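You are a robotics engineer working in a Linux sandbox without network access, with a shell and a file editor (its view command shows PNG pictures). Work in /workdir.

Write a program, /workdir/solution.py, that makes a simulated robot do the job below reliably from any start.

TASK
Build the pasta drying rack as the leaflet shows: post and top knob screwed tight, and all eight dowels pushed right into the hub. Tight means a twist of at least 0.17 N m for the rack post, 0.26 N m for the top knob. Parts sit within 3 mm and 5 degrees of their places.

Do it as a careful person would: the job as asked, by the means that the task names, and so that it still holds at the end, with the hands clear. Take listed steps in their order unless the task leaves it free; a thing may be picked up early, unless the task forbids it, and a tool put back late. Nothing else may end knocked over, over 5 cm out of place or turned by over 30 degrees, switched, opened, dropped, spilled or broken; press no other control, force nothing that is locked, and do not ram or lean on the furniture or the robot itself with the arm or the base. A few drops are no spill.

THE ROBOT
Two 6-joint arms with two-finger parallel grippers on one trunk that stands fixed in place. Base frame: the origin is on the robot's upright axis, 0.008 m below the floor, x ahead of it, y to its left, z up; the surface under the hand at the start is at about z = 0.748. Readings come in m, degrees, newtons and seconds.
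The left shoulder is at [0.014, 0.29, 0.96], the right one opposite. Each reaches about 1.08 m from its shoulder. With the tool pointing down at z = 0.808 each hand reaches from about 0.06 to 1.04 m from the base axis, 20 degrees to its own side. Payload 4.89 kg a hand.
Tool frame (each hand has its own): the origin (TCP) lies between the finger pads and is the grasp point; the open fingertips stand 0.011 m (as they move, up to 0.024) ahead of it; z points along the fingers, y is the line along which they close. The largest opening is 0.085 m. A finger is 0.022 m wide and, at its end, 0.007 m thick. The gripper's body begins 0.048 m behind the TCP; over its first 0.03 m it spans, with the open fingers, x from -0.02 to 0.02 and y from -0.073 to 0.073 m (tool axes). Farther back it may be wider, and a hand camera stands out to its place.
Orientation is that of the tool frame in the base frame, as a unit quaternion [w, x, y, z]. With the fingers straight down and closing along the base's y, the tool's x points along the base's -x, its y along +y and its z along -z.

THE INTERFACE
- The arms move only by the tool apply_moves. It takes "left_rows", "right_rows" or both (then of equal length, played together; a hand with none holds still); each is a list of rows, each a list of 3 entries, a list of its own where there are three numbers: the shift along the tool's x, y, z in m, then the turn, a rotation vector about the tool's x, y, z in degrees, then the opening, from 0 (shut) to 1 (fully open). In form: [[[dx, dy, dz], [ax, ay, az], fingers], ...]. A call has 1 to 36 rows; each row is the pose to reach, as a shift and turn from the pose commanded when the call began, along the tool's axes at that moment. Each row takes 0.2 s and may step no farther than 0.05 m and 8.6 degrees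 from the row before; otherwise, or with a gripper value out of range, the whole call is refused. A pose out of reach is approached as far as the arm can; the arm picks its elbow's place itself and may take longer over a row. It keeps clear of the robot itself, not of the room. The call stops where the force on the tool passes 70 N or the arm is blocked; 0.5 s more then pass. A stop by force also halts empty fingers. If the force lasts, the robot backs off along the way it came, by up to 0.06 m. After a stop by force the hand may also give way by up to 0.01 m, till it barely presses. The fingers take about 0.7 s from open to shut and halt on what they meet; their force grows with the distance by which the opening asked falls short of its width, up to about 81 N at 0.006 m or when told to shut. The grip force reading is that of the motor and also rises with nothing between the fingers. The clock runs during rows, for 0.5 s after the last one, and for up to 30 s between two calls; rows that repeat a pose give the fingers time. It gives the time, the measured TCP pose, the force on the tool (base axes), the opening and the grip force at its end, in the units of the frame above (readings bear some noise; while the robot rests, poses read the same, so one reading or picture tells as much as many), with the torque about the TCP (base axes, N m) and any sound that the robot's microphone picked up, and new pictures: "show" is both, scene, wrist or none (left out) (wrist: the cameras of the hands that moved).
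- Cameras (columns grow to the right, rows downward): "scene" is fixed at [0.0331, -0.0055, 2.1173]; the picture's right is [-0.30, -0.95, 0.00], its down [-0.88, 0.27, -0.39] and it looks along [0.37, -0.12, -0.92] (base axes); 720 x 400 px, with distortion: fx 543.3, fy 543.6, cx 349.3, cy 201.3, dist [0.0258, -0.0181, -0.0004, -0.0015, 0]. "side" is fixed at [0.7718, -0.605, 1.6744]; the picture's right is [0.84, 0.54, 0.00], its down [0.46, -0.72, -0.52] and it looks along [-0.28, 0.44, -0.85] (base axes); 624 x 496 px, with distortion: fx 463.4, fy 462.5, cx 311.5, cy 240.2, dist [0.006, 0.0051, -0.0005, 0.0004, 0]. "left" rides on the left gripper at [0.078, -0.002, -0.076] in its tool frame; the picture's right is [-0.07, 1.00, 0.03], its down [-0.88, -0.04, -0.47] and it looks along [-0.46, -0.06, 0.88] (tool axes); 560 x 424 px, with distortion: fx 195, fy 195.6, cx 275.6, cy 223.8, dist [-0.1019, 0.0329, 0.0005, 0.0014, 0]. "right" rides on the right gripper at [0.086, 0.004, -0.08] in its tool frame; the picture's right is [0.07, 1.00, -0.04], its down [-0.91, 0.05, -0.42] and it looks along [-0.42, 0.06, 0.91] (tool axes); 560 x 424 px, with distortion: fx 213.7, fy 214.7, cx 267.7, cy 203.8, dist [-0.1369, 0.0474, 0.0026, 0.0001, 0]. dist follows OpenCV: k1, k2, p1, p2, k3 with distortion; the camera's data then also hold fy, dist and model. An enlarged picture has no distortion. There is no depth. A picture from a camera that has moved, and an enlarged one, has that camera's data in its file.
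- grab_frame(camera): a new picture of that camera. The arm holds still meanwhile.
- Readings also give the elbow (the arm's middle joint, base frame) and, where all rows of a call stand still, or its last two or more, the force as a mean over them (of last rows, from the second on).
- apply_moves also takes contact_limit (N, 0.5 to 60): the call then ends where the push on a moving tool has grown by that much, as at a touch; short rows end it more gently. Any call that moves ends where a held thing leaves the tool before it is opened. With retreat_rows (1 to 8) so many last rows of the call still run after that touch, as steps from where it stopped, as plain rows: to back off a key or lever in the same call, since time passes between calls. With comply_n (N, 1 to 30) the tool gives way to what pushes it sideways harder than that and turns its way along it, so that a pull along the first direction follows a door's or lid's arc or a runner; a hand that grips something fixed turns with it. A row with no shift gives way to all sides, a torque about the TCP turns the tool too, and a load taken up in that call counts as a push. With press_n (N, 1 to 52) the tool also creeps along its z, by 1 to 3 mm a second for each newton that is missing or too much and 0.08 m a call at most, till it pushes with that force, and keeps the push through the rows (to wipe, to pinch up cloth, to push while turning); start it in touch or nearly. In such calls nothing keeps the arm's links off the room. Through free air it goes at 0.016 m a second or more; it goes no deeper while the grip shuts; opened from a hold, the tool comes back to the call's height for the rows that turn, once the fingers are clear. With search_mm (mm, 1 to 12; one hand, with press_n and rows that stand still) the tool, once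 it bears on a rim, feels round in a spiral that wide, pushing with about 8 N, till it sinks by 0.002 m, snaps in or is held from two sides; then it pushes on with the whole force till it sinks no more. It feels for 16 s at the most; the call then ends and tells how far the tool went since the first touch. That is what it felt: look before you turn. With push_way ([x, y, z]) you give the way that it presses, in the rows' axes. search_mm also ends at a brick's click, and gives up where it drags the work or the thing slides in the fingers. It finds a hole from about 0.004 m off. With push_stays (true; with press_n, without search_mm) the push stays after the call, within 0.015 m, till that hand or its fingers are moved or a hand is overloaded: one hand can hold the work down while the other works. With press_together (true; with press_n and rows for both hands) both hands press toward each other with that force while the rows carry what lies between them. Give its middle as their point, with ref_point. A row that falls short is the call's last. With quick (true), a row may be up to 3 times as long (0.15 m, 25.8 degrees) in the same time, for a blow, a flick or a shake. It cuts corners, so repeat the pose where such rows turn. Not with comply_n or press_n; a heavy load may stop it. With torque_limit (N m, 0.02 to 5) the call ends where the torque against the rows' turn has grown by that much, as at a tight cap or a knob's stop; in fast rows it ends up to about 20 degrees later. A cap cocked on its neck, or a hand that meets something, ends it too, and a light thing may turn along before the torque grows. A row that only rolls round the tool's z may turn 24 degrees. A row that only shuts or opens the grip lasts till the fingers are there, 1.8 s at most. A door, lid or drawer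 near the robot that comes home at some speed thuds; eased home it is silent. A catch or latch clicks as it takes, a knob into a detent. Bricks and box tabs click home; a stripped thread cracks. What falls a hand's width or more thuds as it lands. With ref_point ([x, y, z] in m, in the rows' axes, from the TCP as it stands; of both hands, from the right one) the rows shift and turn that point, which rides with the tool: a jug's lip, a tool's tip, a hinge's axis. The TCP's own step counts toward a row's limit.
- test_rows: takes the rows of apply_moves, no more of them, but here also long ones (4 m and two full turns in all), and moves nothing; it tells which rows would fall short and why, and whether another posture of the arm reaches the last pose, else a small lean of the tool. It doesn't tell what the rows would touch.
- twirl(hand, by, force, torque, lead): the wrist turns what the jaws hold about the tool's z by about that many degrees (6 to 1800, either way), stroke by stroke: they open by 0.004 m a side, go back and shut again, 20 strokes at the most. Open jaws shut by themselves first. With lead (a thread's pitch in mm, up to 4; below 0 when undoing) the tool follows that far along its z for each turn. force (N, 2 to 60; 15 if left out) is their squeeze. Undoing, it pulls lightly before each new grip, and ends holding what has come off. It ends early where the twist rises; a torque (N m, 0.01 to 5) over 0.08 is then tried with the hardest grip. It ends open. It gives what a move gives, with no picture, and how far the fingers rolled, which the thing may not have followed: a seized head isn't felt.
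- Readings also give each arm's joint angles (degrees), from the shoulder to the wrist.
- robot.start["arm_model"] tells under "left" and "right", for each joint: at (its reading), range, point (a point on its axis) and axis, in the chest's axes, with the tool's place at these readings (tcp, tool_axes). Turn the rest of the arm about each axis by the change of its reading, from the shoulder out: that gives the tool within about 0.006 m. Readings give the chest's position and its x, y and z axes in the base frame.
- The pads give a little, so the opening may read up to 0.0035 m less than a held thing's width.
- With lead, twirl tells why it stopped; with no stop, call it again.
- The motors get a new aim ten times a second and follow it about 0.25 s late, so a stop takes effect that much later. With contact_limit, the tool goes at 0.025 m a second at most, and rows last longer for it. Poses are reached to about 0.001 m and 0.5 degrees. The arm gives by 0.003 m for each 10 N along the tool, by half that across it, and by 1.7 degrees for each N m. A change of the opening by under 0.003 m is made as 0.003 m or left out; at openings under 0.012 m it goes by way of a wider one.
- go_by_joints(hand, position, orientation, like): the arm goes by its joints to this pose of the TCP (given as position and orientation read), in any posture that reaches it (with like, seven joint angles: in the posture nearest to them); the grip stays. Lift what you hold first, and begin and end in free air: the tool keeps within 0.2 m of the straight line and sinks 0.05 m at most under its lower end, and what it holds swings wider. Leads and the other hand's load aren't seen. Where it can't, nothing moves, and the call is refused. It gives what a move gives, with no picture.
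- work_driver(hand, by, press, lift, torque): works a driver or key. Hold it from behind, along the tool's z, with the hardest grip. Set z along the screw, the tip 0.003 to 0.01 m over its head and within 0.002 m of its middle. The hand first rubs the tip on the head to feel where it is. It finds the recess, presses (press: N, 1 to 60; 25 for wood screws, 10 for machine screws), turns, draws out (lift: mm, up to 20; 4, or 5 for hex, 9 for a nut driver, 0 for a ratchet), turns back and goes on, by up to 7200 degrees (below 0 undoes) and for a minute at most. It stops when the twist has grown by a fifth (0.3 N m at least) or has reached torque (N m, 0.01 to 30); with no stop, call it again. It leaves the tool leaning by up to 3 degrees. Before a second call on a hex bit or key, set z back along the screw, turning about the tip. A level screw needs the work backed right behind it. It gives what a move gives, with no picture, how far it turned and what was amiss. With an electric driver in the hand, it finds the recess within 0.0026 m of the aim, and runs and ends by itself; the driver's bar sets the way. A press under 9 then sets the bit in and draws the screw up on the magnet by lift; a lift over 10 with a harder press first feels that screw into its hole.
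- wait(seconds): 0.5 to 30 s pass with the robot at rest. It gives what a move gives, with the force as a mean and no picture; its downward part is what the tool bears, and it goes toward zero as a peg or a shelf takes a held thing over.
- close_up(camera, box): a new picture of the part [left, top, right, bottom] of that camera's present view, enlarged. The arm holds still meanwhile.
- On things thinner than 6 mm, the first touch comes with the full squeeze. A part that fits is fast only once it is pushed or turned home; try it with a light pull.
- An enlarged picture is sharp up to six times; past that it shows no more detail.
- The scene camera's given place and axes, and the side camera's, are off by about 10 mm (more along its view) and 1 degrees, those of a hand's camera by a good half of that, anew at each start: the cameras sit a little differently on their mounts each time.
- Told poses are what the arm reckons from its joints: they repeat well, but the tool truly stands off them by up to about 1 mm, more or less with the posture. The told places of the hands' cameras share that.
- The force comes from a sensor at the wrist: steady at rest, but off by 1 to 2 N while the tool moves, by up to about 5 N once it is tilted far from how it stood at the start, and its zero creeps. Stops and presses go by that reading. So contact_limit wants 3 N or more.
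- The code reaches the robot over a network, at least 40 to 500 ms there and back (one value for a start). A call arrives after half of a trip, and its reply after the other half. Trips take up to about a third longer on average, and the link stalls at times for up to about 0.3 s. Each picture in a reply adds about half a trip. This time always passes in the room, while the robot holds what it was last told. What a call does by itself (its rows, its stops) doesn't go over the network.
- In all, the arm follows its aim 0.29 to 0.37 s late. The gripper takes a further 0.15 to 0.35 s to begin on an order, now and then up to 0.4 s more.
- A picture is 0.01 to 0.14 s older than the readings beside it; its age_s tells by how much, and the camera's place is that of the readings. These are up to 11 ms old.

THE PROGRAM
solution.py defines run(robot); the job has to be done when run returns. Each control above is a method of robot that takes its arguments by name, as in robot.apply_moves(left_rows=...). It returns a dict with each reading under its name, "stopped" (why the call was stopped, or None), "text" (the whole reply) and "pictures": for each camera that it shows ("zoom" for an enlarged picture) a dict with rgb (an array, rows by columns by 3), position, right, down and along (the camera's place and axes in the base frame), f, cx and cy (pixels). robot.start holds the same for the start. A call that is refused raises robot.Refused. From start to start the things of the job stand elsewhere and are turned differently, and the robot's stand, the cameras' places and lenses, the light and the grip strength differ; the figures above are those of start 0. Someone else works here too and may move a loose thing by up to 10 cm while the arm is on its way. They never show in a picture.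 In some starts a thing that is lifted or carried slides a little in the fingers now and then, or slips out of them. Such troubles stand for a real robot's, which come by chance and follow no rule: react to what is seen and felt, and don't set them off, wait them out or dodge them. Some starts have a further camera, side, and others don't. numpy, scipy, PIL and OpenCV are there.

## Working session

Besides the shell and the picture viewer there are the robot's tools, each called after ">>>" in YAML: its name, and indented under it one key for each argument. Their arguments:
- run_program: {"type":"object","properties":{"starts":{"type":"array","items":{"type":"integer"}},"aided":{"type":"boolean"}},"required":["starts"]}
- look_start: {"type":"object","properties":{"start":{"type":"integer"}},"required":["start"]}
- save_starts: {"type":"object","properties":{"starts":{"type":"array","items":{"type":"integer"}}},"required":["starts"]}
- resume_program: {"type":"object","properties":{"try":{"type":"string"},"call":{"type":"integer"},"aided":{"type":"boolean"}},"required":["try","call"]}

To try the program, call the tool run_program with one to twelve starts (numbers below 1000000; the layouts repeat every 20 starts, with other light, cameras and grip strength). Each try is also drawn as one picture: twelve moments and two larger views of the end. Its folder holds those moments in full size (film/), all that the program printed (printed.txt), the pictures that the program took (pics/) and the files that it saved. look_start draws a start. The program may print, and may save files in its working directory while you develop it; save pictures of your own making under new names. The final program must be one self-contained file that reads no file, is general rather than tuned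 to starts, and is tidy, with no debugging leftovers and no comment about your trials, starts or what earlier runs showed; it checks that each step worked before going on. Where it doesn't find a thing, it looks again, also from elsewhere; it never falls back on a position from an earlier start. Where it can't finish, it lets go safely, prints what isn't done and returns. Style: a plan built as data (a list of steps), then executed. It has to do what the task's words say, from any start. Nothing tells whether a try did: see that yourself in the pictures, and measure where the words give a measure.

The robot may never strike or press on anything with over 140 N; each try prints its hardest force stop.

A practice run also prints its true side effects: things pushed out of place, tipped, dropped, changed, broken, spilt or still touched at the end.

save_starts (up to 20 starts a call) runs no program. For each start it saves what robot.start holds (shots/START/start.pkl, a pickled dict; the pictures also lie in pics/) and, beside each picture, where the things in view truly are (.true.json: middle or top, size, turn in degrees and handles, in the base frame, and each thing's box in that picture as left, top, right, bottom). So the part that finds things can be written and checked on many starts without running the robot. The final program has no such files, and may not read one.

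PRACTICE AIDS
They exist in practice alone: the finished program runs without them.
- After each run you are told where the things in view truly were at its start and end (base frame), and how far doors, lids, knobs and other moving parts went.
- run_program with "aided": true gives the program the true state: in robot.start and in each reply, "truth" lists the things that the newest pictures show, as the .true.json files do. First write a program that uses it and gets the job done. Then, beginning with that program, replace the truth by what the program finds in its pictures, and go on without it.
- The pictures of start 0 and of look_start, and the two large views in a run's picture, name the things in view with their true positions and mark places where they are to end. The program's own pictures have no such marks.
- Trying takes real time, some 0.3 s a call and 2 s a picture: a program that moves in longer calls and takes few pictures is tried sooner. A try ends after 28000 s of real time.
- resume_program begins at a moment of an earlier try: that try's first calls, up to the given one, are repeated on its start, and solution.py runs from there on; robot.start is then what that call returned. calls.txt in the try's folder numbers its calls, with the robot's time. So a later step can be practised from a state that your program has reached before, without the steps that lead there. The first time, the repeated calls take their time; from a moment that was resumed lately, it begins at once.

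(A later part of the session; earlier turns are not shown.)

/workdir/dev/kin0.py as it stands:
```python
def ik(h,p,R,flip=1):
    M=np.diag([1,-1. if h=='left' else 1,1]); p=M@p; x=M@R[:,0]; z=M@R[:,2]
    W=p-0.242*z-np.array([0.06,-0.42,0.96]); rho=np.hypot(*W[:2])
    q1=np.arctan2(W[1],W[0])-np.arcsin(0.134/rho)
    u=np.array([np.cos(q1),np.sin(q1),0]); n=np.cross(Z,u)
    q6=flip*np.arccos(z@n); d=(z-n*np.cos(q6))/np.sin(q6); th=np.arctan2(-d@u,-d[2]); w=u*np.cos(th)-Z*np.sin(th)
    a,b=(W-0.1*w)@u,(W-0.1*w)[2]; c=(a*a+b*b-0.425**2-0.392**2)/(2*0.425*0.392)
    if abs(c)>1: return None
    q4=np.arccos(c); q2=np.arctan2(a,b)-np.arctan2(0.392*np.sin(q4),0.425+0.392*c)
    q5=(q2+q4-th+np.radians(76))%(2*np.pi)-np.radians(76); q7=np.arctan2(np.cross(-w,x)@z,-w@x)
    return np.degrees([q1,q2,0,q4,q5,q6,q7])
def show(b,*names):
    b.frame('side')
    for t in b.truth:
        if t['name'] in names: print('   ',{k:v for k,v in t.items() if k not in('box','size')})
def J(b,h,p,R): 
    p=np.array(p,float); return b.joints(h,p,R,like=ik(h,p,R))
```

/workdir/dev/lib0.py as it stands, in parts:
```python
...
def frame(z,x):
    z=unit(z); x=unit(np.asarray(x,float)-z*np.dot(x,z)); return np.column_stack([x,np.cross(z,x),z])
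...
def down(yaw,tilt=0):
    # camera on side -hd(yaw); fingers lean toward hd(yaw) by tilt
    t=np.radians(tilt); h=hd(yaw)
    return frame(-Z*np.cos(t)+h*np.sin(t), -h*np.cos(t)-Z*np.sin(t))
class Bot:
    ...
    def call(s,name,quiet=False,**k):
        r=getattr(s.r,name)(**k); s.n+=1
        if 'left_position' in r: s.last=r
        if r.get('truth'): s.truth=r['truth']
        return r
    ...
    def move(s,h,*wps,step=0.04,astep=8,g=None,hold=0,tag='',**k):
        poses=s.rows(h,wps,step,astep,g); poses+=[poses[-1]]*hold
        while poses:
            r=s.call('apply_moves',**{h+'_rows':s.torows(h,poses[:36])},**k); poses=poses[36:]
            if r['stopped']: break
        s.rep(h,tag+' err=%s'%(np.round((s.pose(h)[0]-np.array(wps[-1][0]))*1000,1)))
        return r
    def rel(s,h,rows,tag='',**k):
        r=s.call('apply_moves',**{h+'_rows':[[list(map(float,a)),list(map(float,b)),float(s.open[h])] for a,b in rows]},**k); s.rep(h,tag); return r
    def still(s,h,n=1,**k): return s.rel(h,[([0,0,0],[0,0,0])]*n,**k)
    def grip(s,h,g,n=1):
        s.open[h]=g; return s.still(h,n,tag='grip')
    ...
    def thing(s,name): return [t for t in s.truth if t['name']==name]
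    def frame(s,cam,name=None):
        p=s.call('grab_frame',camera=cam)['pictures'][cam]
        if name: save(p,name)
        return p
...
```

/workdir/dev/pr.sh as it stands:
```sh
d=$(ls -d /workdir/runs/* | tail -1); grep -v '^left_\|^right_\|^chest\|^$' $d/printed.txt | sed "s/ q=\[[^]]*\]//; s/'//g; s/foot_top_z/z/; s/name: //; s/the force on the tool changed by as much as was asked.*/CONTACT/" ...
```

```bash
cd /workdir && cat > dev/e7.py <<'E'
def st(b,h,tag):
    r=b.call('wait',seconds=0.5); b.frame('side'); g=lambda n:(b.thing(n) or [{'yaw':None,'centre':[0,0,0]}])[0]
    print(tag,'F',r[h+'_ft_force'],'Tz',r[h+'_ft_torque'][2],'j7',r[h+'_joint angles'][6],'z',r[h+'_position'][2],'knob',g('top knob')['yaw'],g('top knob')['centre'][2],'hub',g('rack hub')['yaw'],'post',g('rack post')['yaw'],'foot',g('marble foot')['yaw'])
def run(robot):
    b=Bot(robot); h='right'; rep=b.rep
    def quiet(h,tag=''):
        x=[l for l in b.last['text'].split('\n') if not l.startswith(('left','right','chest','clock'))]
        if x: print('  !',x)
    b.rep=quiet
    for i in range(4):
        b.grip(h,0.56); b.rel(h,[([0,0,0],[0,0,x]) for x in np.linspace(0,-165-b.last[h+'_joint angles'][6],16)[1:]]); b.grip(h,0.42)
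        r=b.rel(h,[([0,0,x/360*0.00135],[0,0,x]) for x in range(10,331,10)],torque_limit=0.08); st(b,h,'stroke')
        if r['stopped']: break
    b.grip(h,0.56); b.rel(h,[([0,0,0],[0,0,x]) for x in np.linspace(0,-165-b.last[h+'_joint angles'][6],16)[1:]]); st(b,h,'open'); b.grip(h,0); st(b,h,'shut')
    b.still(h,10,press_n=40); st(b,h,'press')
    for i in range(22):
        b.rel(h,[([0,0,0],[0,0,x*(1 if i<12 else 2)]) for x in (2,4,6)]); st(b,h,'turn')
    print('\n'*1600)
E
cat dev/lib0.py dev/kin0.py dev/e7.py > solution.py
```

```text
(no output)
```

>>> resume_program:
  try: "009_start0"
  call: 161
  aided: true

```text
start 0: the program ran to its end; ended at 455 s after 88 calls; force stops 0; side effects: rack knob is still touched; picture: runs/010_start0/film.png
truly, at the start (base frame, m): marble foot middle [0.659, -0.197, 0.765], turned 9.0 degrees; rack hub middle [0.574, -0.019, 0.77], turned -90.0 degrees; drying dowel middle [0.656, 0.264, 0.774], turned -134.0 degrees; drying dowel middle [0.626, 0.228, 0.774], turned -134.0 degrees; drying dowel middle [0.595, 0.192, 0.774], turned -134.0 degrees; drying dowel middle [0.558, 0.164, 0.774], turned -134.0 degrees; drying dowel middle [0.439, -0.394, 0.774], turned -71.0 degrees; drying dowel middle [0.458, -0.438, 0.774], turned -71.0 degrees; drying dowel middle [0.466, -0.483, 0.774], turned -71.0 degrees; drying dowel middle [0.484, -0.526, 0.774], turned -71.0 degrees; rack post middle [0.455, -0.06, 0.784], turned 18.0 degrees; top knob middle [0.634, -0.382, 0.766], turned 11.0 degrees; dowel cradle middle [0.462, -0.46, 0.76], turned -71.0 degrees; dowel cradle middle [0.609, 0.211, 0.76], turned -134.0 degrees; tumbler middle [0.577, -0.676, 0.794], turned 122.0 degrees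; balsamic bottle middle [0.73, -0.597, 0.824], turned 98.0 degrees
truly, at the end (base frame, m): marble foot middle [0.661, -0.197, 0.765], turned -61.0 degrees; rack hub middle [0.661, -0.197, 1.032], turned -151.0 degrees; drying dowel middle [0.656, 0.264, 0.774], turned -134.0 degrees; drying dowel middle [0.626, 0.228, 0.774], turned -134.0 degrees; drying dowel middle [0.595, 0.192, 0.774], turned -134.0 degrees; drying dowel middle [0.689, -0.097, 1.023], turned 165.0 degrees; drying dowel middle [0.439, -0.394, 0.774], turned -71.0 degrees; drying dowel middle [0.458, -0.438, 0.774], turned -71.0 degrees; drying dowel middle [0.466, -0.483, 0.774], turned -71.0 degrees; drying dowel middle [0.484, -0.526, 0.774], turned -71.0 degrees; rack post middle [0.661, -0.197, 0.917], turned 126.0 degrees; top knob middle [0.661, -0.197, 1.072], turned 164.0 degrees; dowel cradle middle [0.609, 0.211, 0.76], turned -134.0 degrees; leaflet middle [0.901, 0.043, 0.882], turned -98.0 degrees; post cradle middle [0.448, -0.034, 0.764], turned 18.0 degrees
-2.5, 31.4] Tz 1.39 j7 -71.5 z 1.0855 knob -137.0 1.072 hub -98.0 post 179.0 foot -9.0
turn F [-1.9, 1.0, 30.9] Tz 1.67 j7 -60.3 z 1.0849 knob -142.0 1.072 hub -103.0 post 175.0 foot -13.0
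turn F [-0.7, -0.3, 29.3] Tz 1.74 j7 -48.5 z 1.0845 knob -150.0 1.072 hub -110.0 post 168.0 foot -20.0
turn F [-0.6, -0.4, 29.1] Tz 1.74 j7 -36.2 z 1.084 knob -157.0 1.072 hub -116.0 post 162.0 foot -26.0
turn F [-0.7, 0.1, 26.5] Tz 1.6 j7 -23.9 z 1.0828 knob -159.0 1.072 hub -117.0 post 160.0 foot -28.0
turn F [-1.1, -0.3, 24.5] Tz 1.6 j7 -12.0 z 1.0824 knob -168.0 1.072 hub -125.0 post 153.0 foot -35.0
turn F [1.3, -0.7, 24.7] Tz 1.51 j7 0.1 z 1.0825 knob -178.0 1.072 hub -135.0 post 143.0 foot -45.0
turn F [-0.8, -0.2, 25.2] Tz 1.57 j7 12.1 z 1.0822 knob 172.0 1.072 hub -144.0 post 134.0 foot -54.0
turn F [-0.5, -0.2, 24.2] Tz 1.54 j7 23.9 z 1.0818 knob 164.0 1.072 hub -151.0 post 126.0 foot -61.0
```

```bash
cd /workdir; sh dev/pr.sh 200
```

```text
stroke F [0.2, -0.5, -0.5] Tz -0.03 j7 164.9 z 1.0903 knob -137.0 1.073 hub -91.0 post -174.0 foot -2.0
  ! [stopped in row 32 (right hand): the torque grew by the amount asked; the commanded pose is now the measured one]
stroke F [-0.2, -0.4, -0.3] Tz -0.07 j7 137.7 z 1.0892 knob -79.0 1.072 hub -84.0 post -167.0 foot -2.0
open F [-0.2, -0.2, -0.3] Tz -0.01 j7 -165.0 z 1.0896 knob -80.0 1.072 hub -84.0 post -167.0 foot -2.0
shut F [-0.2, -0.6, 2.2] Tz 0.01 j7 -165.0 z 1.0897 knob -79.0 1.072 hub -84.0 post -167.0 foot -2.0
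press F [-1.6, -1.3, 40.7] Tz 0.03 j7 -165.1 z 1.0896 knob -80.0 1.072 hub -84.0 post -167.0 foot -2.0
turn F [-0.9, -1.6, 41.6] Tz 0.16 j7 -159.3 z 1.0896 knob -85.0 1.072 hub -90.0 post -173.0 foot -2.0
turn F [-1.6, -1.7, 39.6] Tz 0.74 j7 -154.3 z 1.0896 knob -90.0 1.072 hub -91.0 post -174.0 foot -2.0
turn F [-1.7, -2.2, 39.2] Tz 0.94 j7 -148.7 z 1.0895 knob -96.0 1.072 hub -91.0 post -174.0 foot -2.0
turn F [-1.6, -2.1, 39.3] Tz 1.14 j7 -143.3 z 1.0895 knob -101.0 1.072 hub -91.0 post -174.0 foot -2.0
turn F [-1.4, -2.6, 39.7] Tz 1.36 j7 -137.6 z 1.0895 knob -107.0 1.072 hub -91.0 post -174.0 foot -2.0
turn F [-1.5, -2.4, 40.0] Tz 1.55 j7 -131.8 z 1.0895 knob -112.0 1.072 hub -91.0 post -174.0 foot -2.0
turn F [-1.2, -2.1, 39.4] Tz 1.78 j7 -126.4 z 1.0894 knob -117.0 1.072 hub -91.0 post -174.0 foot -2.0
turn F [-1.8, -1.9, 38.9] Tz 1.82 j7 -120.3 z 1.0888 knob -121.0 1.072 hub -91.0 post -174.0 foot -2.0
turn F [-1.2, -2.4, 39.0] Tz 1.56 j7 -113.9 z 1.0885 knob -122.0 1.072 hub -91.0 post -174.0 foot -2.0
turn F [-2.6, -4.1, 38.0] Tz 1.44 j7 -107.7 z 1.0879 knob -122.0 1.072 hub -91.0 post -174.0 foot -2.0
turn F [-1.4, -1.7, 35.9] Tz 1.89 j7 -102.3 z 1.0875 knob -124.0 1.072 hub -92.0 post -175.0 foot -3.0
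turn F [-0.8, -2.1, 35.0] Tz 1.86 j7 -96.3 z 1.0872 knob -128.0 1.072 hub -94.0 post -177.0 foot -5.0
turn F [-1.6, -1.6, 35.4] Tz 1.89 j7 -84.5 z 1.0867 knob -136.0 1.072 hub -98.0 post 179.0 foot -9.0
turn F [-1.1, -2.5, 31.4] Tz 1.39 j7 -71.5 z 1.0855 knob -137.0 1.072 hub -98.0 post 179.0 foot -9.0
turn F [-1.9, 1.0, 30.9] Tz 1.67 j7 -60.3 z 1.0849 knob -142.0 1.072 hub -103.0 post 175.0 foot -13.0
turn F [-0.7, -0.3, 29.3] Tz 1.74 j7 -48.5 z 1.0845 knob -150.0 1.072 hub -110.0 post 168.0 foot -20.0
turn F [-0.6, -0.4, 29.1] Tz 1.74 j7 -36.2 z 1.084 knob -157.0 1.072 hub -116.0 post 162.0 foot -26.0
turn F [-0.7, 0.1, 26.5] Tz 1.6 j7 -23.9 z 1.0828 knob -159.0 1.072 hub -117.0 post 160.0 foot -28.0
turn F [-1.1, -0.3, 24.5] Tz 1.6 j7 -12.0 z 1.0824 knob -168.0 1.072 hub -125.0 post 153.0 foot -35.0
turn F [1.3, -0.7, 24.7] Tz 1.51 j7 0.1 z 1.0825 knob -178.0 1.072 hub -135.0 post 143.0 foot -45.0
turn F [-0.8, -0.2, 25.2] Tz 1.57 j7 12.1 z 1.0822 knob 172.0 1.072 hub -144.0 post 134.0 foot -54.0
turn F [-0.5, -0.2, 24.2] Tz 1.54 j7 23.9 z 1.0818 knob 164.0 1.072 hub -151.0 post 126.0 foot -61.0
```

```bash
cd /workdir && python3 - <<'E'
s=open('dev/e7.py').read().split('    for i in range(4):')[0].replace("'F',r[h+'_ft_force'],","'Fz',r[h+'_ft_force'][2],")
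s+='''
    R=down(10); top=np.array([0.659,-0.1975,1.063])
    def turn(d,n,tag):
        for i in range(n): b.rel(h,[([0,0,0],[0,0,d/2]),([0,0,0],[0,0,d])]); st(b,h,tag)
    b.move(h,(top+0.05*Z,R),hold=2,g=0.5); b.move(h,(top-0.022*Z,R),hold=2); b.grip(h,0); b.still(h,8,press_n=20); st(b,h,'held')
    turn(-1,4,'undo'); turn(-8,2,'undo'); turn(4,3,'do'); turn(1.5,7,'do'); b.grip(h,0.5); st(b,h,'open')
    kn=np.array([0.634,-0.382,0.785]); b.grip(h,0.7)
    b.move(h,(top+0.08*Z,R),([0.634,-0.382,1.13],R)); b.move(h,(kn+0.06*Z,R),hold=2); b.move(h,(kn-0.002*Z,R),hold=2); b.grip(h,0)
    b.move(h,(kn+0.35*Z,R)); b.move(h,(top+0.06*Z,R),hold=2); top=top+[0.002,0,0]; b.move(h,(top+0.039*Z,R),hold=2); show(b,'top knob','rack post')
    b.move(h,(top+0.02*Z,R),step=0.002,contact_limit=6); show(b,'top knob','rack post'); st(b,h,'touch'); print(b.last[h+'_ft_force'])
    for i in range(12):
        b.grip(h,0.56); b.rel(h,[([0,0,0],[0,0,x]) for x in np.linspace(0,-165-b.last[h+'_joint angles'][6],16)[1:]]); b.grip(h,0.44)
        r=b.rel(h,[([0,0,x/360*0.00135],[0,0,x]) for x in (range(22,331,22) if i<7 else range(2,72,2))],torque_limit=0.08); st(b,h,'stroke')
        if r['stopped'] and i>5: break
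    b.grip(h,0.56); b.grip(h,0); b.still(h,8,press_n=25); st(b,h,'held')
    turn(2.5,12,'do')
    print('\\n'*1600)
'''
open('dev/e8.py','w').write(s)
E
cat dev/lib0.py dev/kin0.py dev/e8.py > solution.py
```

```text
(no output)
```

>>> resume_program:
  try: "006_start0"
  call: 35
  aided: true

```text
start 0: the program ran to its end; ended at 395 s after 177 calls; force stops 0; side effects: rack knob is still touched; picture: runs/011_start0/film.png
truly, at the start (base frame, m): marble foot middle [0.659, -0.197, 0.765], turned 9.0 degrees; rack hub middle [0.574, -0.019, 0.77], turned -90.0 degrees; drying dowel middle [0.656, 0.264, 0.774], turned -134.0 degrees; drying dowel middle [0.626, 0.228, 0.774], turned -134.0 degrees; drying dowel middle [0.595, 0.192, 0.774], turned -134.0 degrees; drying dowel middle [0.558, 0.164, 0.774], turned -134.0 degrees; drying dowel middle [0.439, -0.394, 0.774], turned -71.0 degrees; drying dowel middle [0.458, -0.438, 0.774], turned -71.0 degrees; drying dowel middle [0.466, -0.483, 0.774], turned -71.0 degrees; drying dowel middle [0.484, -0.526, 0.774], turned -71.0 degrees; rack post middle [0.455, -0.06, 0.784], turned 18.0 degrees; top knob middle [0.634, -0.382, 0.766], turned 11.0 degrees; dowel cradle middle [0.462, -0.46, 0.76], turned -71.0 degrees; dowel cradle middle [0.609, 0.211, 0.76], turned -134.0 degrees; tumbler middle [0.577, -0.676, 0.794], turned 122.0 degrees; balsamic bottle middle [0.73, -0.597, 0.824], turned 98.0 degrees
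truly, at the end (base frame, m): marble foot middle [0.66, -0.196, 0.765], turned -4.0 degrees; rack hub middle [0.574, -0.019, 0.77], turned -90.0 degrees; drying dowel middle [0.656, 0.264, 0.774], turned -134.0 degrees; drying dowel middle [0.626, 0.228, 0.774], turned -134.0 degrees; drying dowel middle [0.595, 0.192, 0.774], turned -134.0 degrees; drying dowel middle [0.558, 0.164, 0.774], turned -134.0 degrees; drying dowel middle [0.439, -0.394, 0.774], turned -71.0 degrees; drying dowel middle [0.458, -0.438, 0.774], turned -71.0 degrees; drying dowel middle [0.466, -0.483, 0.774], turned -71.0 degrees; drying dowel middle [0.484, -0.526, 0.774], turned -71.0 degrees; rack post middle [0.66, -0.196, 0.917], turned -176.0 degrees; top knob middle [0.66, -0.196, 1.071], turned -90.0 degrees; dowel cradle middle [0.609, 0.211, 0.76], turned -134.0 degrees; post cradle middle [0.448, -0.034, 0.764], turned 18.0 degrees; leaflet middle [0.901, 0.043, 0.882], turned -98.0 degrees
0 1.072 hub -90.0 post -174.0 foot -2.0
do Fz 24.5 Tz 0.13 j7 -91.2 z 1.0899 knob -70.0 1.072 hub -90.0 post -174.0 foot -2.0
do Fz 24.4 Tz 0.15 j7 -88.7 z 1.0899 knob -73.0 1.072 hub -90.0 post -174.0 foot -2.0
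do Fz 24.5 Tz 0.17 j7 -86.2 z 1.0899 knob -75.0 1.072 hub -90.0 post -174.0 foot -2.0
do Fz 24.8 Tz 0.2 j7 -83.8 z 1.0899 knob -77.0 1.072 hub -90.0 post -174.0 foot -2.0
do Fz 24.6 Tz 0.21 j7 -81.4 z 1.0899 knob -80.0 1.072 hub -90.0 post -174.0 foot -2.0
do Fz 24.4 Tz 0.23 j7 -78.7 z 1.0899 knob -83.0 1.071 hub -90.0 post -174.0 foot -2.0
do Fz 24.7 Tz 0.23 j7 -76.5 z 1.0899 knob -85.0 1.071 hub -90.0 post -174.0 foot -2.0
do Fz 24.6 Tz 0.42 j7 -74.1 z 1.0898 knob -87.0 1.071 hub -90.0 post -174.0 foot -2.0
do Fz 24.9 Tz 1.55 j7 -73.8 z 1.0898 knob -87.0 1.071 hub -90.0 post -174.0 foot -2.0
do Fz 24.6 Tz 1.65 j7 -71.3 z 1.0898 knob -90.0 1.071 hub -90.0 post -176.0 foot -4.0
```

```bash
cd /workdir; sh dev/pr.sh 200 | sed 's/ hub -90.0//'
```

```text
held Fz 18.8 Tz 0.01 j7 -1.6 z 1.041 knob 11.0 0.766 post -172.0 foot -1.0
undo Fz 18.7 Tz -0.15 j7 -2.4 z 1.041 knob 11.0 0.766 post -172.0 foot -1.0
undo Fz 18.7 Tz -0.15 j7 -3.2 z 1.041 knob 11.0 0.766 post -171.0 foot -1.0
undo Fz 18.4 Tz -0.15 j7 -4.4 z 1.041 knob 11.0 0.766 post -170.0 foot -1.0
undo Fz 18.7 Tz -0.14 j7 -5.4 z 1.041 knob 11.0 0.766 post -169.0 foot -1.0
undo Fz 18.5 Tz -0.11 j7 -13.5 z 1.041 knob 11.0 0.766 post -161.0 foot -1.0
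undo Fz 18.4 Tz -0.07 j7 -21.6 z 1.0411 knob 11.0 0.766 post -153.0 foot -1.0
do Fz 18.2 Tz 0.08 j7 -17.9 z 1.0411 knob 11.0 0.766 post -156.0 foot -1.0
do Fz 18.9 Tz 0.09 j7 -14.0 z 1.0411 knob 11.0 0.766 post -160.0 foot -1.0
do Fz 18.6 Tz 0.12 j7 -9.9 z 1.041 knob 11.0 0.766 post -164.0 foot -1.0
do Fz 18.5 Tz 0.14 j7 -8.5 z 1.041 knob 11.0 0.766 post -166.0 foot -1.0
do Fz 18.6 Tz 0.15 j7 -6.8 z 1.041 knob 11.0 0.766 post -167.0 foot -1.0
do Fz 18.7 Tz 0.16 j7 -5.5 z 1.041 knob 11.0 0.766 post -169.0 foot -1.0
do Fz 18.4 Tz 0.13 j7 -4.3 z 1.041 knob 11.0 0.766 post -170.0 foot -1.0
do Fz 18.7 Tz 0.14 j7 -2.6 z 1.041 knob 11.0 0.766 post -171.0 foot -1.0
do Fz 18.6 Tz 0.14 j7 -1.2 z 1.041 knob 11.0 0.766 post -173.0 foot -1.0
do Fz 18.4 Tz 0.68 j7 -0.4 z 1.041 knob 11.0 0.766 post -173.0 foot -1.0
open Fz -0.1 Tz -0.01 j7 -0.4 z 1.041 knob 11.0 0.766 post -173.0 foot -1.0
    {rack post, centre: [0.659, -0.197, 0.917], yaw: -173.0, tilt: 0, z: [0.772, 1.063]}
    {top knob, centre: [0.661, -0.198, 1.084], yaw: 11.0, tilt: 0, z: [1.066, 1.103]}
  ! ["stopped in row 3 (right hand): CONTACT
    {rack post, centre: [0.659, -0.198, 0.917], yaw: -173.0, tilt: 0, z: [0.772, 1.063]}
    {top knob, centre: [0.66, -0.198, 1.081], yaw: 11.0, tilt: 0, z: [1.063, 1.1]}
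touch Fz 0.5 Tz 0.01 j7 -1.9 z 1.099 knob 11.0 1.081 post -173.0 foot -1.0
[-4.0, 0.2, 0.5]
stroke Fz 0.4 Tz 0.0 j7 165.5 z 1.0981 knob 40.0 1.08 post -173.0 foot -1.0
stroke Fz 0.2 Tz 0.03 j7 165.4 z 1.097 knob 76.0 1.079 post -174.0 foot -1.0
stroke Fz -0.5 Tz 0.01 j7 165.8 z 1.0953 knob 105.0 1.078 post -174.0 foot -2.0
stroke Fz -1.0 Tz -0.01 j7 165.2 z 1.0944 knob 136.0 1.076 post -174.0 foot -2.0
stroke Fz -0.3 Tz 0.0 j7 165.1 z 1.0933 knob 166.0 1.075 post -174.0 foot -2.0
stroke Fz -0.2 Tz 0.03 j7 165.4 z 1.0921 knob -171.0 1.074 post -174.0 foot -2.0
stroke Fz -0.4 Tz 0.03 j7 165.4 z 1.0908 knob -150.0 1.073 post -174.0 foot -2.0
stroke Fz 0.0 Tz 0.03 j7 -94.9 z 1.0905 knob 139.0 1.073 post -174.0 foot -2.0
stroke Fz 0.2 Tz 0.01 j7 -94.8 z 1.0907 knob 69.0 1.072 post -174.0 foot -2.0
stroke Fz 0.7 Tz 0.03 j7 -95.1 z 1.0902 knob 4.0 1.072 post -174.0 foot -2.0
  ! [stopped in row 34 (right hand): the torque grew by the amount asked; the commanded pose is now the measured one]
stroke Fz -0.1 Tz -0.04 j7 -98.2 z 1.0897 knob -63.0 1.072 post -174.0 foot -2.0
held Fz 24.1 Tz 0.02 j7 -98.5 z 1.09 knob -63.0 1.072 post -174.0 foot -2.0
do Fz 24.3 Tz 0.07 j7 -96.3 z 1.09 knob -65.0 1.072 post -174.0 foot -2.0
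do Fz 24.2 Tz 0.09 j7 -93.7 z 1.09 knob -68.0 1.072 post -174.0 foot -2.0
do Fz 24.5 Tz 0.13 j7 -91.2 z 1.0899 knob -70.0 1.072 post -174.0 foot -2.0
do Fz 24.4 Tz 0.15 j7 -88.7 z 1.0899 knob -73.0 1.072 post -174.0 foot -2.0
do Fz 24.5 Tz 0.17 j7 -86.2 z 1.0899 knob -75.0 1.072 post -174.0 foot -2.0
do Fz 24.8 Tz 0.2 j7 -83.8 z 1.0899 knob -77.0 1.072 post -174.0 foot -2.0
do Fz 24.6 Tz 0.21 j7 -81.4 z 1.0899 knob -80.0 1.072 post -174.0 foot -2.0
do Fz 24.4 Tz 0.23 j7 -78.7 z 1.0899 knob -83.0 1.071 post -174.0 foot -2.0
do Fz 24.7 Tz 0.23 j7 -76.5 z 1.0899 knob -85.0 1.071 post -174.0 foot -2.0
do Fz 24.6 Tz 0.42 j7 -74.1 z 1.0898 knob -87.0 1.071 post -174.0 foot -2.0
do Fz 24.9 Tz 1.55 j7 -73.8 z 1.0898 knob -87.0 1.071 post -174.0 foot -2.0
do Fz 24.6 Tz 1.65 j7 -71.3 z 1.0898 knob -90.0 1.071 post -176.0 foot -4.0
```

```bash
cd /workdir && python3 - <<'E'
s=open('dev/e8.py').read()
a=s.index("    b.move(h,(top+0.05*Z,R),hold=2,g=0.5)"); c=s.index("    kn=np.array")
s=s[:a]+s[c:]
s=s.replace("top=top+[0.002,0,0]","top=top+[0.0035,0,0]").replace("range(2,72,2)","range(3,109,3)").replace("turn(2.5,12,'do')","turn(3,14,'do')")
open('dev/e9.py','w').write(s)
E
cat dev/lib0.py dev/kin0.py dev/e9.py > solution.py
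```

```text
(no output)
```

>>> resume_program:
  try: "007_start0"
  call: 59
  aided: true

```text
start 0: the program ran to its end; ended at 394 s after 132 calls; force stops 0; side effects: rack post is still touched; picture: runs/012_start0/film.png
truly, at the start (base frame, m): marble foot middle [0.659, -0.197, 0.765], turned 9.0 degrees; rack hub middle [0.574, -0.019, 0.77], turned -90.0 degrees; drying dowel middle [0.656, 0.264, 0.774], turned -134.0 degrees; drying dowel middle [0.626, 0.228, 0.774], turned -134.0 degrees; drying dowel middle [0.595, 0.192, 0.774], turned -134.0 degrees; drying dowel middle [0.558, 0.164, 0.774], turned -134.0 degrees; drying dowel middle [0.439, -0.394, 0.774], turned -71.0 degrees; drying dowel middle [0.458, -0.438, 0.774], turned -71.0 degrees; drying dowel middle [0.466, -0.483, 0.774], turned -71.0 degrees; drying dowel middle [0.484, -0.526, 0.774], turned -71.0 degrees; rack post middle [0.455, -0.06, 0.784], turned 18.0 degrees; top knob middle [0.634, -0.382, 0.766], turned 11.0 degrees; dowel cradle middle [0.462, -0.46, 0.76], turned -71.0 degrees; dowel cradle middle [0.609, 0.211, 0.76], turned -134.0 degrees; tumbler middle [0.577, -0.676, 0.794], turned 122.0 degrees; balsamic bottle middle [0.73, -0.597, 0.824], turned 98.0 degrees
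truly, at the end (base frame, m): marble foot middle [0.659, -0.197, 0.765], turned -1.0 degrees; rack hub middle [0.659, -0.197, 1.031], turned -135.0 degrees; drying dowel middle [0.656, 0.264, 0.774], turned -134.0 degrees; drying dowel middle [0.626, 0.228, 0.774], turned -134.0 degrees; drying dowel middle [0.595, 0.192, 0.774], turned -134.0 degrees; drying dowel middle [0.558, 0.164, 0.774], turned -134.0 degrees; drying dowel middle [0.439, -0.394, 0.774], turned -71.0 degrees; drying dowel middle [0.458, -0.438, 0.774], turned -71.0 degrees; drying dowel middle [0.466, -0.483, 0.774], turned -71.0 degrees; drying dowel middle [0.484, -0.526, 0.774], turned -71.0 degrees; rack post middle [0.659, -0.197, 0.917], turned -173.0 degrees; top knob middle [0.706, -0.082, 0.767], turned -131.0 degrees; dowel cradle middle [0.609, 0.211, 0.76], turned -134.0 degrees; leaflet middle [0.905, 0.045, 0.882], turned -97.0 degrees; post cradle middle [0.448, -0.034, 0.764], turned 18.0 degrees
t -173.0 foot -1.0
do Fz 26.8 Tz 0.12 j7 -42.5 z 1.0867 knob -131.0 0.767 hub -135.0 post -173.0 foot -1.0
do Fz 26.6 Tz 0.13 j7 -39.3 z 1.0868 knob -131.0 0.767 hub -135.0 post -173.0 foot -1.0
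do Fz 26.7 Tz 0.13 j7 -36.5 z 1.0868 knob -131.0 0.767 hub -135.0 post -173.0 foot -1.0
do Fz 26.4 Tz 0.13 j7 -33.4 z 1.0868 knob -131.0 0.767 hub -135.0 post -173.0 foot -1.0
do Fz 26.6 Tz 0.12 j7 -30.5 z 1.0868 knob -131.0 0.767 hub -135.0 post -173.0 foot -1.0
do Fz 25.7 Tz 0.13 j7 -27.5 z 1.0868 knob -131.0 0.767 hub -135.0 post -173.0 foot -1.0
do Fz 26.8 Tz 0.11 j7 -24.6 z 1.0865 knob -131.0 0.767 hub -135.0 post -173.0 foot -1.0
do Fz 26.5 Tz 0.14 j7 -21.4 z 1.0865 knob -131.0 0.767 hub -135.0 post -173.0 foot -1.0
do Fz 26.4 Tz 0.12 j7 -18.5 z 1.0865 knob -131.0 0.767 hub -135.0 post -173.0 foot -1.0
do Fz 26.3 Tz 0.13 j7 -15.5 z 1.0865 knob -131.0 0.767 hub -135.0 post -173.0 foot -1.0
```

```bash
cd /workdir; sh dev/pr.sh 200
```

```text
    {rack post, centre: [0.659, -0.197, 0.917], yaw: -173.0, tilt: 0, z: [0.772, 1.063]}
    {top knob, centre: [0.663, -0.198, 1.085], yaw: 11.0, tilt: 1, z: [1.067, 1.104]}
  ! ["stopped in row 5 (right hand): CONTACT
    {rack post, centre: [0.659, -0.197, 0.917], yaw: -173.0, tilt: 0, z: [0.772, 1.063]}
    {top knob, centre: [0.663, -0.198, 1.081], yaw: 11.0, tilt: 0, z: [1.063, 1.1]}
touch Fz 0.2 Tz 0.0 j7 -1.8 z 1.098 knob 11.0 1.081 hub -135.0 post -173.0 foot -1.0
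[0.0, 0.3, 0.2]
  ! [heard: thud]
stroke Fz 0.1 Tz 0.0 j7 164.7 z 1.0968 knob -131.0 0.767 hub -135.0 post -173.0 foot -1.0
stroke Fz -0.2 Tz 0.0 j7 165.3 z 1.0958 knob -131.0 0.767 hub -135.0 post -173.0 foot -1.0
stroke Fz -0.2 Tz -0.01 j7 164.9 z 1.0945 knob -131.0 0.767 hub -135.0 post -173.0 foot -1.0
stroke Fz -0.1 Tz -0.01 j7 164.9 z 1.0929 knob -131.0 0.767 hub -135.0 post -173.0 foot -1.0
stroke Fz -0.2 Tz 0.01 j7 165.1 z 1.092 knob -131.0 0.767 hub -135.0 post -173.0 foot -1.0
stroke Fz 0.0 Tz 0.01 j7 165.1 z 1.0908 knob -131.0 0.767 hub -135.0 post -173.0 foot -1.0
stroke Fz 0.2 Tz -0.01 j7 164.8 z 1.0897 knob -131.0 0.767 hub -135.0 post -173.0 foot -1.0
stroke Fz 0.3 Tz 0.0 j7 -57.0 z 1.0897 knob -131.0 0.767 hub -135.0 post -173.0 foot -1.0
stroke Fz 0.2 Tz -0.02 j7 -56.9 z 1.0889 knob -131.0 0.767 hub -135.0 post -173.0 foot -1.0
stroke Fz 0.2 Tz -0.02 j7 -56.8 z 1.0889 knob -131.0 0.767 hub -135.0 post -173.0 foot -1.0
stroke Fz 0.1 Tz -0.02 j7 -57.1 z 1.0884 knob -131.0 0.767 hub -135.0 post -173.0 foot -1.0
stroke Fz -0.8 Tz 0.01 j7 -57.1 z 1.0878 knob -131.0 0.767 hub -135.0 post -173.0 foot -1.0
held Fz 24.1 Tz 0.0 j7 -57.2 z 1.0867 knob -131.0 0.767 hub -135.0 post -173.0 foot -1.0
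do Fz 26.4 Tz 0.13 j7 -54.4 z 1.0867 knob -131.0 0.767 hub -135.0 post -173.0 foot -1.0
do Fz 26.5 Tz 0.12 j7 -51.4 z 1.0867 knob -131.0 0.767 hub -135.0 post -173.0 foot -1.0
do Fz 26.2 Tz 0.14 j7 -48.3 z 1.0867 knob -131.0 0.767 hub -135.0 post -173.0 foot -1.0
do Fz 26.3 Tz 0.13 j7 -45.6 z 1.0867 knob -131.0 0.767 hub -135.0 post -173.0 foot -1.0
do Fz 26.8 Tz 0.12 j7 -42.5 z 1.0867 knob -131.0 0.767 hub -135.0 post -173.0 foot -1.0
do Fz 26.6 Tz 0.13 j7 -39.3 z 1.0868 knob -131.0 0.767 hub -135.0 post -173.0 foot -1.0
do Fz 26.7 Tz 0.13 j7 -36.5 z 1.0868 knob -131.0 0.767 hub -135.0 post -173.0 foot -1.0
do Fz 26.4 Tz 0.13 j7 -33.4 z 1.0868 knob -131.0 0.767 hub -135.0 post -173.0 foot -1.0
do Fz 26.6 Tz 0.12 j7 -30.5 z 1.0868 knob -131.0 0.767 hub -135.0 post -173.0 foot -1.0
do Fz 25.7 Tz 0.13 j7 -27.5 z 1.0868 knob -131.0 0.767 hub -135.0 post -173.0 foot -1.0
do Fz 26.8 Tz 0.11 j7 -24.6 z 1.0865 knob -131.0 0.767 hub -135.0 post -173.0 foot -1.0
do Fz 26.5 Tz 0.14 j7 -21.4 z 1.0865 knob -131.0 0.767 hub -135.0 post -173.0 foot -1.0
do Fz 26.4 Tz 0.12 j7 -18.5 z 1.0865 knob -131.0 0.767 hub -135.0 post -173.0 foot -1.0
do Fz 26.3 Tz 0.13 j7 -15.5 z 1.0865 knob -131.0 0.767 hub -135.0 post -173.0 foot -1.0
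```

```bash
cd /workdir && python3 - <<'E'
s=open('dev/e9.py').read()
s=s.replace("top=top+[0.0035,0,0]","top=top+[0.0005,0,0]")
s=s.replace("    for i in range(12):","""    b.rel(h,[([0,0,-0.002],[0,0,0])]*3); st(b,h,'pull0'); b.rel(h,[([0,0,0.003],[0,0,0])]*3); st(b,h,'back')
    b.rel(h,[([0,0,x/360*0.00135],[0,0,x]) for x in range(20,161,20)]); b.rel(h,[([0,0,-0.003],[0,0,0])]*3); st(b,h,'pull1'); b.rel(h,[([0,0,0.002],[0,0,0])]*3); st(b,h,'back')
    for i in range(12):""").replace("i<7","i<7").replace("turn(3,14,'do')","turn(3,13,'do')")
open('dev/e9.py','w').write(s)
E
cat dev/lib0.py dev/kin0.py dev/e9.py > solution.py
```

```text
(no output)
```

>>> resume_program:
  try: "007_start0"
  call: 59
  aided: true

```text
start 0: the program ran to its end; ended at 360 s after 124 calls; force stops 0; side effects: rack knob is still touched; picture: runs/013_start0/film.png
truly, at the start (base frame, m): marble foot middle [0.659, -0.197, 0.765], turned 9.0 degrees; rack hub middle [0.574, -0.019, 0.77], turned -90.0 degrees; drying dowel middle [0.656, 0.264, 0.774], turned -134.0 degrees; drying dowel middle [0.626, 0.228, 0.774], turned -134.0 degrees; drying dowel middle [0.595, 0.192, 0.774], turned -134.0 degrees; drying dowel middle [0.558, 0.164, 0.774], turned -134.0 degrees; drying dowel middle [0.439, -0.394, 0.774], turned -71.0 degrees; drying dowel middle [0.458, -0.438, 0.774], turned -71.0 degrees; drying dowel middle [0.466, -0.483, 0.774], turned -71.0 degrees; drying dowel middle [0.484, -0.526, 0.774], turned -71.0 degrees; rack post middle [0.455, -0.06, 0.784], turned 18.0 degrees; top knob middle [0.634, -0.382, 0.766], turned 11.0 degrees; dowel cradle middle [0.462, -0.46, 0.76], turned -71.0 degrees; dowel cradle middle [0.609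, 0.211, 0.76], turned -134.0 degrees; tumbler middle [0.577, -0.676, 0.794], turned 122.0 degrees; balsamic bottle middle [0.73, -0.597, 0.824], turned 98.0 degrees
truly, at the end (base frame, m): marble foot middle [0.66, -0.198, 0.765], turned -2.0 degrees; rack hub middle [0.659, -0.197, 1.032], turned -138.0 degrees; drying dowel middle [0.656, 0.264, 0.774], turned -134.0 degrees; drying dowel middle [0.626, 0.228, 0.774], turned -134.0 degrees; drying dowel middle [0.595, 0.192, 0.774], turned -134.0 degrees; drying dowel middle [0.558, 0.164, 0.774], turned -134.0 degrees; drying dowel middle [0.439, -0.394, 0.774], turned -71.0 degrees; drying dowel middle [0.458, -0.438, 0.774], turned -71.0 degrees; drying dowel middle [0.466, -0.483, 0.774], turned -71.0 degrees; drying dowel middle [0.484, -0.526, 0.774], turned -71.0 degrees; rack post middle [0.66, -0.197, 0.917], turned -174.0 degrees; top knob middle [0.66, -0.197, 1.072], turned -122.0 degrees; dowel cradle middle [0.609, 0.211, 0.76], turned -134.0 degrees; leaflet middle [0.901, 0.043, 0.882], turned -98.0 degrees; post cradle middle [0.448, -0.034, 0.764], turned 18.0 degrees
-174.0 foot -2.0
do Fz 24.5 Tz 0.34 j7 -109.0 z 1.0894 knob -98.0 1.072 hub -138.0 post -174.0 foot -2.0
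do Fz 24.8 Tz 0.44 j7 -106.3 z 1.0893 knob -101.0 1.072 hub -138.0 post -174.0 foot -2.0
do Fz 24.3 Tz 0.58 j7 -103.7 z 1.0893 knob -104.0 1.072 hub -138.0 post -174.0 foot -2.0
do Fz 24.9 Tz 0.69 j7 -100.8 z 1.0893 knob -106.0 1.072 hub -138.0 post -174.0 foot -2.0
do Fz 24.7 Tz 0.74 j7 -98.0 z 1.0893 knob -109.0 1.072 hub -138.0 post -174.0 foot -2.0
do Fz 24.1 Tz 0.86 j7 -94.9 z 1.0893 knob -112.0 1.072 hub -138.0 post -174.0 foot -2.0
do Fz 24.7 Tz 0.95 j7 -92.1 z 1.0893 knob -114.0 1.072 hub -138.0 post -174.0 foot -2.0
do Fz 24.3 Tz 1.1 j7 -89.5 z 1.0893 knob -117.0 1.072 hub -138.0 post -174.0 foot -2.0
do Fz 24.4 Tz 1.16 j7 -86.7 z 1.0893 knob -119.0 1.072 hub -138.0 post -174.0 foot -2.0
do Fz 24.6 Tz 1.26 j7 -83.8 z 1.0893 knob -122.0 1.072 hub -138.0 post -174.0 foot -2.0
```

```bash
cd /workdir; sh dev/pr.sh 200 | head -26
```

```text
    {rack post, centre: [0.659, -0.197, 0.917], yaw: -173.0, tilt: 0, z: [0.772, 1.063]}
    {top knob, centre: [0.66, -0.199, 1.085], yaw: 11.0, tilt: 0, z: [1.067, 1.104]}
  ! ["stopped in row 4 (right hand): CONTACT
    {rack post, centre: [0.659, -0.198, 0.917], yaw: -173.0, tilt: 0, z: [0.772, 1.063]}
    {top knob, centre: [0.66, -0.198, 1.081], yaw: 11.0, tilt: 0, z: [1.063, 1.1]}
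touch Fz -0.6 Tz 0.0 j7 -1.6 z 1.0981 knob 11.0 1.081 hub -136.0 post -173.0 foot -1.0
[-1.5, 0.3, -0.6]
pull0 Fz 0.0 Tz 0.0 j7 -1.7 z 1.1 knob 11.0 1.083 hub -136.0 post -173.0 foot -1.0
back Fz 2.9 Tz 0.01 j7 -1.7 z 1.0984 knob 11.0 1.081 hub -136.0 post -173.0 foot -1.0
pull1 Fz -3.4 Tz -0.02 j7 158.2 z 1.0979 knob -149.0 1.081 hub -136.0 post -173.0 foot -1.0
back Fz 1.3 Tz -0.03 j7 158.2 z 1.0979 knob -149.0 1.081 hub -136.0 post -173.0 foot -1.0
stroke Fz -0.4 Tz -0.02 j7 164.9 z 1.0963 knob -119.0 1.08 hub -136.0 post -173.0 foot -1.0
stroke Fz -0.2 Tz -0.01 j7 165.1 z 1.0951 knob -89.0 1.078 hub -136.0 post -173.0 foot -1.0
stroke Fz -0.3 Tz 0.0 j7 164.8 z 1.0942 knob -59.0 1.077 hub -136.0 post -173.0 foot -1.0
stroke Fz -0.3 Tz -0.01 j7 165.1 z 1.0928 knob -29.0 1.076 hub -136.0 post -173.0 foot -1.0
stroke Fz -0.5 Tz -0.01 j7 165.4 z 1.0915 knob 0.0 1.075 hub -136.0 post -173.0 foot -1.0
stroke Fz 0.4 Tz 0.02 j7 165.3 z 1.0908 knob 31.0 1.073 hub -136.0 post -173.0 foot -1.0
stroke Fz 0.2 Tz 0.01 j7 165.0 z 1.0895 knob 61.0 1.072 hub -136.0 post -173.0 foot -1.0
stroke Fz -0.6 Tz 0.02 j7 -57.4 z 1.0892 knob -47.0 1.072 hub -136.0 post -173.0 foot -1.0
  ! [stopped in row 17 (right hand): the torque grew by the amount asked; the commanded pose is now the measured one]
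stroke Fz 2.7 Tz -0.03 j7 -120.4 z 1.0901 knob -87.0 1.072 hub -138.0 post -174.0 foot -2.0
held Fz 24.4 Tz -0.04 j7 -120.3 z 1.0894 knob -87.0 1.072 hub -138.0 post -174.0 foot -2.0
do Fz 25.0 Tz 0.06 j7 -117.4 z 1.0894 knob -90.0 1.072 hub -138.0 post -174.0 foot -2.0
do Fz 24.4 Tz 0.11 j7 -114.7 z 1.0894 knob -93.0 1.072 hub -138.0 post -174.0 foot -2.0
do Fz 24.6 Tz 0.23 j7 -111.9 z 1.0894 knob -95.0 1.072 hub -138.0 post -174.0 foot -2.0
do Fz 24.5 Tz 0.34 j7 -109.0 z 1.0894 knob -98.0 1.072 hub -138.0 post -174.0 foot -2.0
```

```bash
cd /workdir && cat > dev/e10.py <<'E'
def run(robot):
    b=Bot(robot); h='right'; b.rep=lambda *a:None
    def kn():
        b.frame('side'); k=b.thing('top knob')[0]; return (k['centre'][2],*k['foot_top_z']),k['yaw']-b.thing('rack post')[0]['yaw']
    b.grip(h,0.56); b.rel(h,[([0,0,-0.007],[0,0,0])]*3); b.rel(h,[([0,0,0],[0,0,x]) for x in np.linspace(0,170-b.last[h+'_joint angles'][6],16)[1:]])
    # left holds the post
    R=down(-50,60); p=np.array([0.6597,-0.1968,0.90]); b.open['left']=0.7; J(b,'left',p-0.1*R[:,2],R); b.move('left',(p,R),hold=2); b.grip('left',0)
    b.grip(h,0); print(b.last[h+'_position'],b.last[h+'_ft_force']); out=[]
    for i in range(22):
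        b.rel(h,[([0,0,0],[0,0,-1.5]),([0,0,0],[0,0,-3])]); z,a=kn(); out.append((a,b.last[h+'_ft_torque'][2]))
    print(out); zz=z; print(z,a)
    for i in range(54):
        b.rel(h,[([0,0,-0.00002],[0,0,-5])]); z,a=kn()
        if z!=zz: print(z,a,b.last[h+'_ft_force']); zz=z
    print('\n'*1600)
E
cat dev/lib0.py dev/kin0.py dev/e10.py > solution.py; tail -1 runs/011_start0/calls.txt;  tail -1 runs/013_start0/calls.txt
```

```text
212 395.2 s grab_frame
183 360.2 s grab_frame
```

>>> resume_program:
  try: "013_start0"
  call: 182
  aided: true

```text
start 0: the program ran to its end; ended at 460 s after 159 calls; force stops 0; side effects: rack post is still touched; rack knob is still touched; rack knob was turned back after it was tightened; picture: runs/014_start0/film.png
truly, at the start (base frame, m): marble foot middle [0.659, -0.197, 0.765], turned 9.0 degrees; rack hub middle [0.574, -0.019, 0.77], turned -90.0 degrees; drying dowel middle [0.656, 0.264, 0.774], turned -134.0 degrees; drying dowel middle [0.626, 0.228, 0.774], turned -134.0 degrees; drying dowel middle [0.595, 0.192, 0.774], turned -134.0 degrees; drying dowel middle [0.558, 0.164, 0.774], turned -134.0 degrees; drying dowel middle [0.439, -0.394, 0.774], turned -71.0 degrees; drying dowel middle [0.458, -0.438, 0.774], turned -71.0 degrees; drying dowel middle [0.466, -0.483, 0.774], turned -71.0 degrees; drying dowel middle [0.484, -0.526, 0.774], turned -71.0 degrees; rack post middle [0.455, -0.06, 0.784], turned 18.0 degrees; top knob middle [0.634, -0.382, 0.766], turned 11.0 degrees; dowel cradle middle [0.462, -0.46, 0.76], turned -71.0 degrees; dowel cradle middle [0.609, 0.211, 0.76], turned -134.0 degrees; tumbler middle [0.577, -0.676, 0.794], turned 122.0 degrees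; balsamic bottle middle [0.73, -0.597, 0.824], turned 98.0 degrees
truly, at the end (base frame, m): marble foot middle [0.66, -0.198, 0.765], turned -2.0 degrees; rack hub middle [0.66, -0.198, 1.032], turned -135.0 degrees; drying dowel middle [0.656, 0.264, 0.774], turned -134.0 degrees; drying dowel middle [0.626, 0.228, 0.774], turned -134.0 degrees; drying dowel middle [0.595, 0.192, 0.774], turned -134.0 degrees; drying dowel middle [0.558, 0.164, 0.774], turned -134.0 degrees; drying dowel middle [0.439, -0.394, 0.774], turned -71.0 degrees; drying dowel middle [0.458, -0.438, 0.774], turned -71.0 degrees; drying dowel middle [0.466, -0.483, 0.774], turned -71.0 degrees; drying dowel middle [0.484, -0.526, 0.774], turned -71.0 degrees; rack post middle [0.66, -0.198, 0.917], turned -171.0 degrees; top knob middle [0.66, -0.198, 1.073], turned -150.0 degrees; post cradle middle [0.448, -0.034, 0.764], turned 18.0 degrees; leaflet middle [0.901, 0.043, 0.882], turned -98.0 degrees; dowel cradle middle [0.462, -0.46, 0.76], turned -71.0 degrees; balsamic bottle middle [0.73, -0.597, 0.824], turned 98.0 degrees
[0.6593, -0.1975, 1.0843] [-0.1, 1.6, -0.2]
[(52.0, -0.2), (54.0, -0.94), (55.0, -0.66), (58.0, -0.58), (60.0, -0.78), (62.0, -0.32), (65.0, -0.4), (69.0, -0.28), (72.0, 0.12), (75.0, -0.18), (78.0, 0.07), (81.0, 0.01), (84.0, -0.02), (87.0, -0.03), (90.0, -0.02), (93.0, 0.0), (96.0, -0.01), (99.0, -0.02), (102.0, 0.0), (105.0, -0.03), (108.0, -0.02), (111.0, -0.01)]
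(1.072, 1.053, 1.09) 111.0
(1.072, 1.054, 1.09) 171.0 [1.3, -0.1, 2.3]
(1.072, 1.054, 1.091) 216.0 [2.2, 1.9, 2.4]
(1.073, 1.054, 1.091) 326.0 [1.2, 2.2, 3.0]
```

```bash
cd /workdir; sh dev/pr.sh 600
```

```text
[0.6593, -0.1975, 1.0843] [-0.1, 1.6, -0.2]
[(52.0, -0.2), (54.0, -0.94), (55.0, -0.66), (58.0, -0.58), (60.0, -0.78), (62.0, -0.32), (65.0, -0.4), (69.0, -0.28), (72.0, 0.12), (75.0, -0.18), (78.0, 0.07), (81.0, 0.01), (84.0, -0.02), (87.0, -0.03), (90.0, -0.02), (93.0, 0.0), (96.0, -0.01), (99.0, -0.02), (102.0, 0.0), (105.0, -0.03), (108.0, -0.02), (111.0, -0.01)]
(1.072, 1.053, 1.09) 111.0
(1.072, 1.054, 1.09) 171.0 [1.3, -0.1, 2.3]
(1.072, 1.054, 1.091) 216.0 [2.2, 1.9, 2.4]
(1.073, 1.054, 1.091) 326.0 [1.2, 2.2, 3.0]
```

>>> resume_program:
  try: "011_start0"
  call: 211
  aided: true

```text
start 0: the program ran to its end; ended at 494 s after 159 calls; force stops 0; side effects: rack post is still touched; rack knob is still touched; rack knob was turned back after it was tightened; picture: runs/015_start0/film.png
truly, at the start (base frame, m): marble foot middle [0.659, -0.197, 0.765], turned 9.0 degrees; rack hub middle [0.574, -0.019, 0.77], turned -90.0 degrees; drying dowel middle [0.656, 0.264, 0.774], turned -134.0 degrees; drying dowel middle [0.626, 0.228, 0.774], turned -134.0 degrees; drying dowel middle [0.595, 0.192, 0.774], turned -134.0 degrees; drying dowel middle [0.558, 0.164, 0.774], turned -134.0 degrees; drying dowel middle [0.439, -0.394, 0.774], turned -71.0 degrees; drying dowel middle [0.458, -0.438, 0.774], turned -71.0 degrees; drying dowel middle [0.466, -0.483, 0.774], turned -71.0 degrees; drying dowel middle [0.484, -0.526, 0.774], turned -71.0 degrees; rack post middle [0.455, -0.06, 0.784], turned 18.0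 degrees; top knob middle [0.634, -0.382, 0.766], turned 11.0 degrees; dowel cradle middle [0.462, -0.46, 0.76], turned -71.0 degrees; dowel cradle middle [0.609, 0.211, 0.76], turned -134.0 degrees; tumbler middle [0.577, -0.676, 0.794], turned 122.0 degrees; balsamic bottle middle [0.73, -0.597, 0.824], turned 98.0 degrees
truly, at the end (base frame, m): marble foot middle [0.66, -0.196, 0.765], turned -4.0 degrees; rack hub middle [0.574, -0.019, 0.77], turned -90.0 degrees; drying dowel middle [0.656, 0.264, 0.774], turned -134.0 degrees; drying dowel middle [0.626, 0.228, 0.774], turned -134.0 degrees; drying dowel middle [0.595, 0.192, 0.774], turned -134.0 degrees; drying dowel middle [0.558, 0.164, 0.774], turned -134.0 degrees; drying dowel middle [0.439, -0.394, 0.774], turned -71.0 degrees; drying dowel middle [0.458, -0.438, 0.774], turned -71.0 degrees; drying dowel middle [0.466, -0.483, 0.774], turned -71.0 degrees; drying dowel middle [0.484, -0.526, 0.774], turned -71.0 degrees; rack post middle [0.66, -0.196, 0.917], turned -176.0 degrees; top knob middle [0.66, -0.196, 1.073], turned -113.0 degrees; post cradle middle [0.448, -0.034, 0.764], turned 18.0 degrees; leaflet middle [0.901, 0.043, 0.882], turned -98.0 degrees; dowel cradle middle [0.462, -0.46, 0.76], turned -71.0 degrees; balsamic bottle middle [0.73, -0.597, 0.824], turned 98.0 degrees
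[0.6597, -0.1961, 1.0856] [-2.0, 3.2, 2.5]
[(89.0, -0.22), (92.0, -0.2), (95.0, -0.2), (99.0, -0.16), (101.0, -0.14), (104.0, -0.11), (107.0, -0.1), (110.0, -0.05), (114.0, -0.04), (116.0, -0.02), (120.0, -0.02), (123.0, -0.01), (126.0, 0.02), (128.0, -0.02), (132.0, 0.01), (135.0, -0.02), (137.0, 0.0), (141.0, -0.03), (143.0, -0.03), (146.0, 0.0), (149.0, -0.01), (153.0, -0.02)]
(1.072, 1.053, 1.09) 153.0
(1.072, 1.054, 1.09) 198.0 [-2.9, 2.6, 1.8]
(1.072, 1.054, 1.091) 223.0 [-3.4, 3.1, 2.1]
(1.073, 1.054, 1.091) 348.0 [-2.3, 2.7, 4.5]
```

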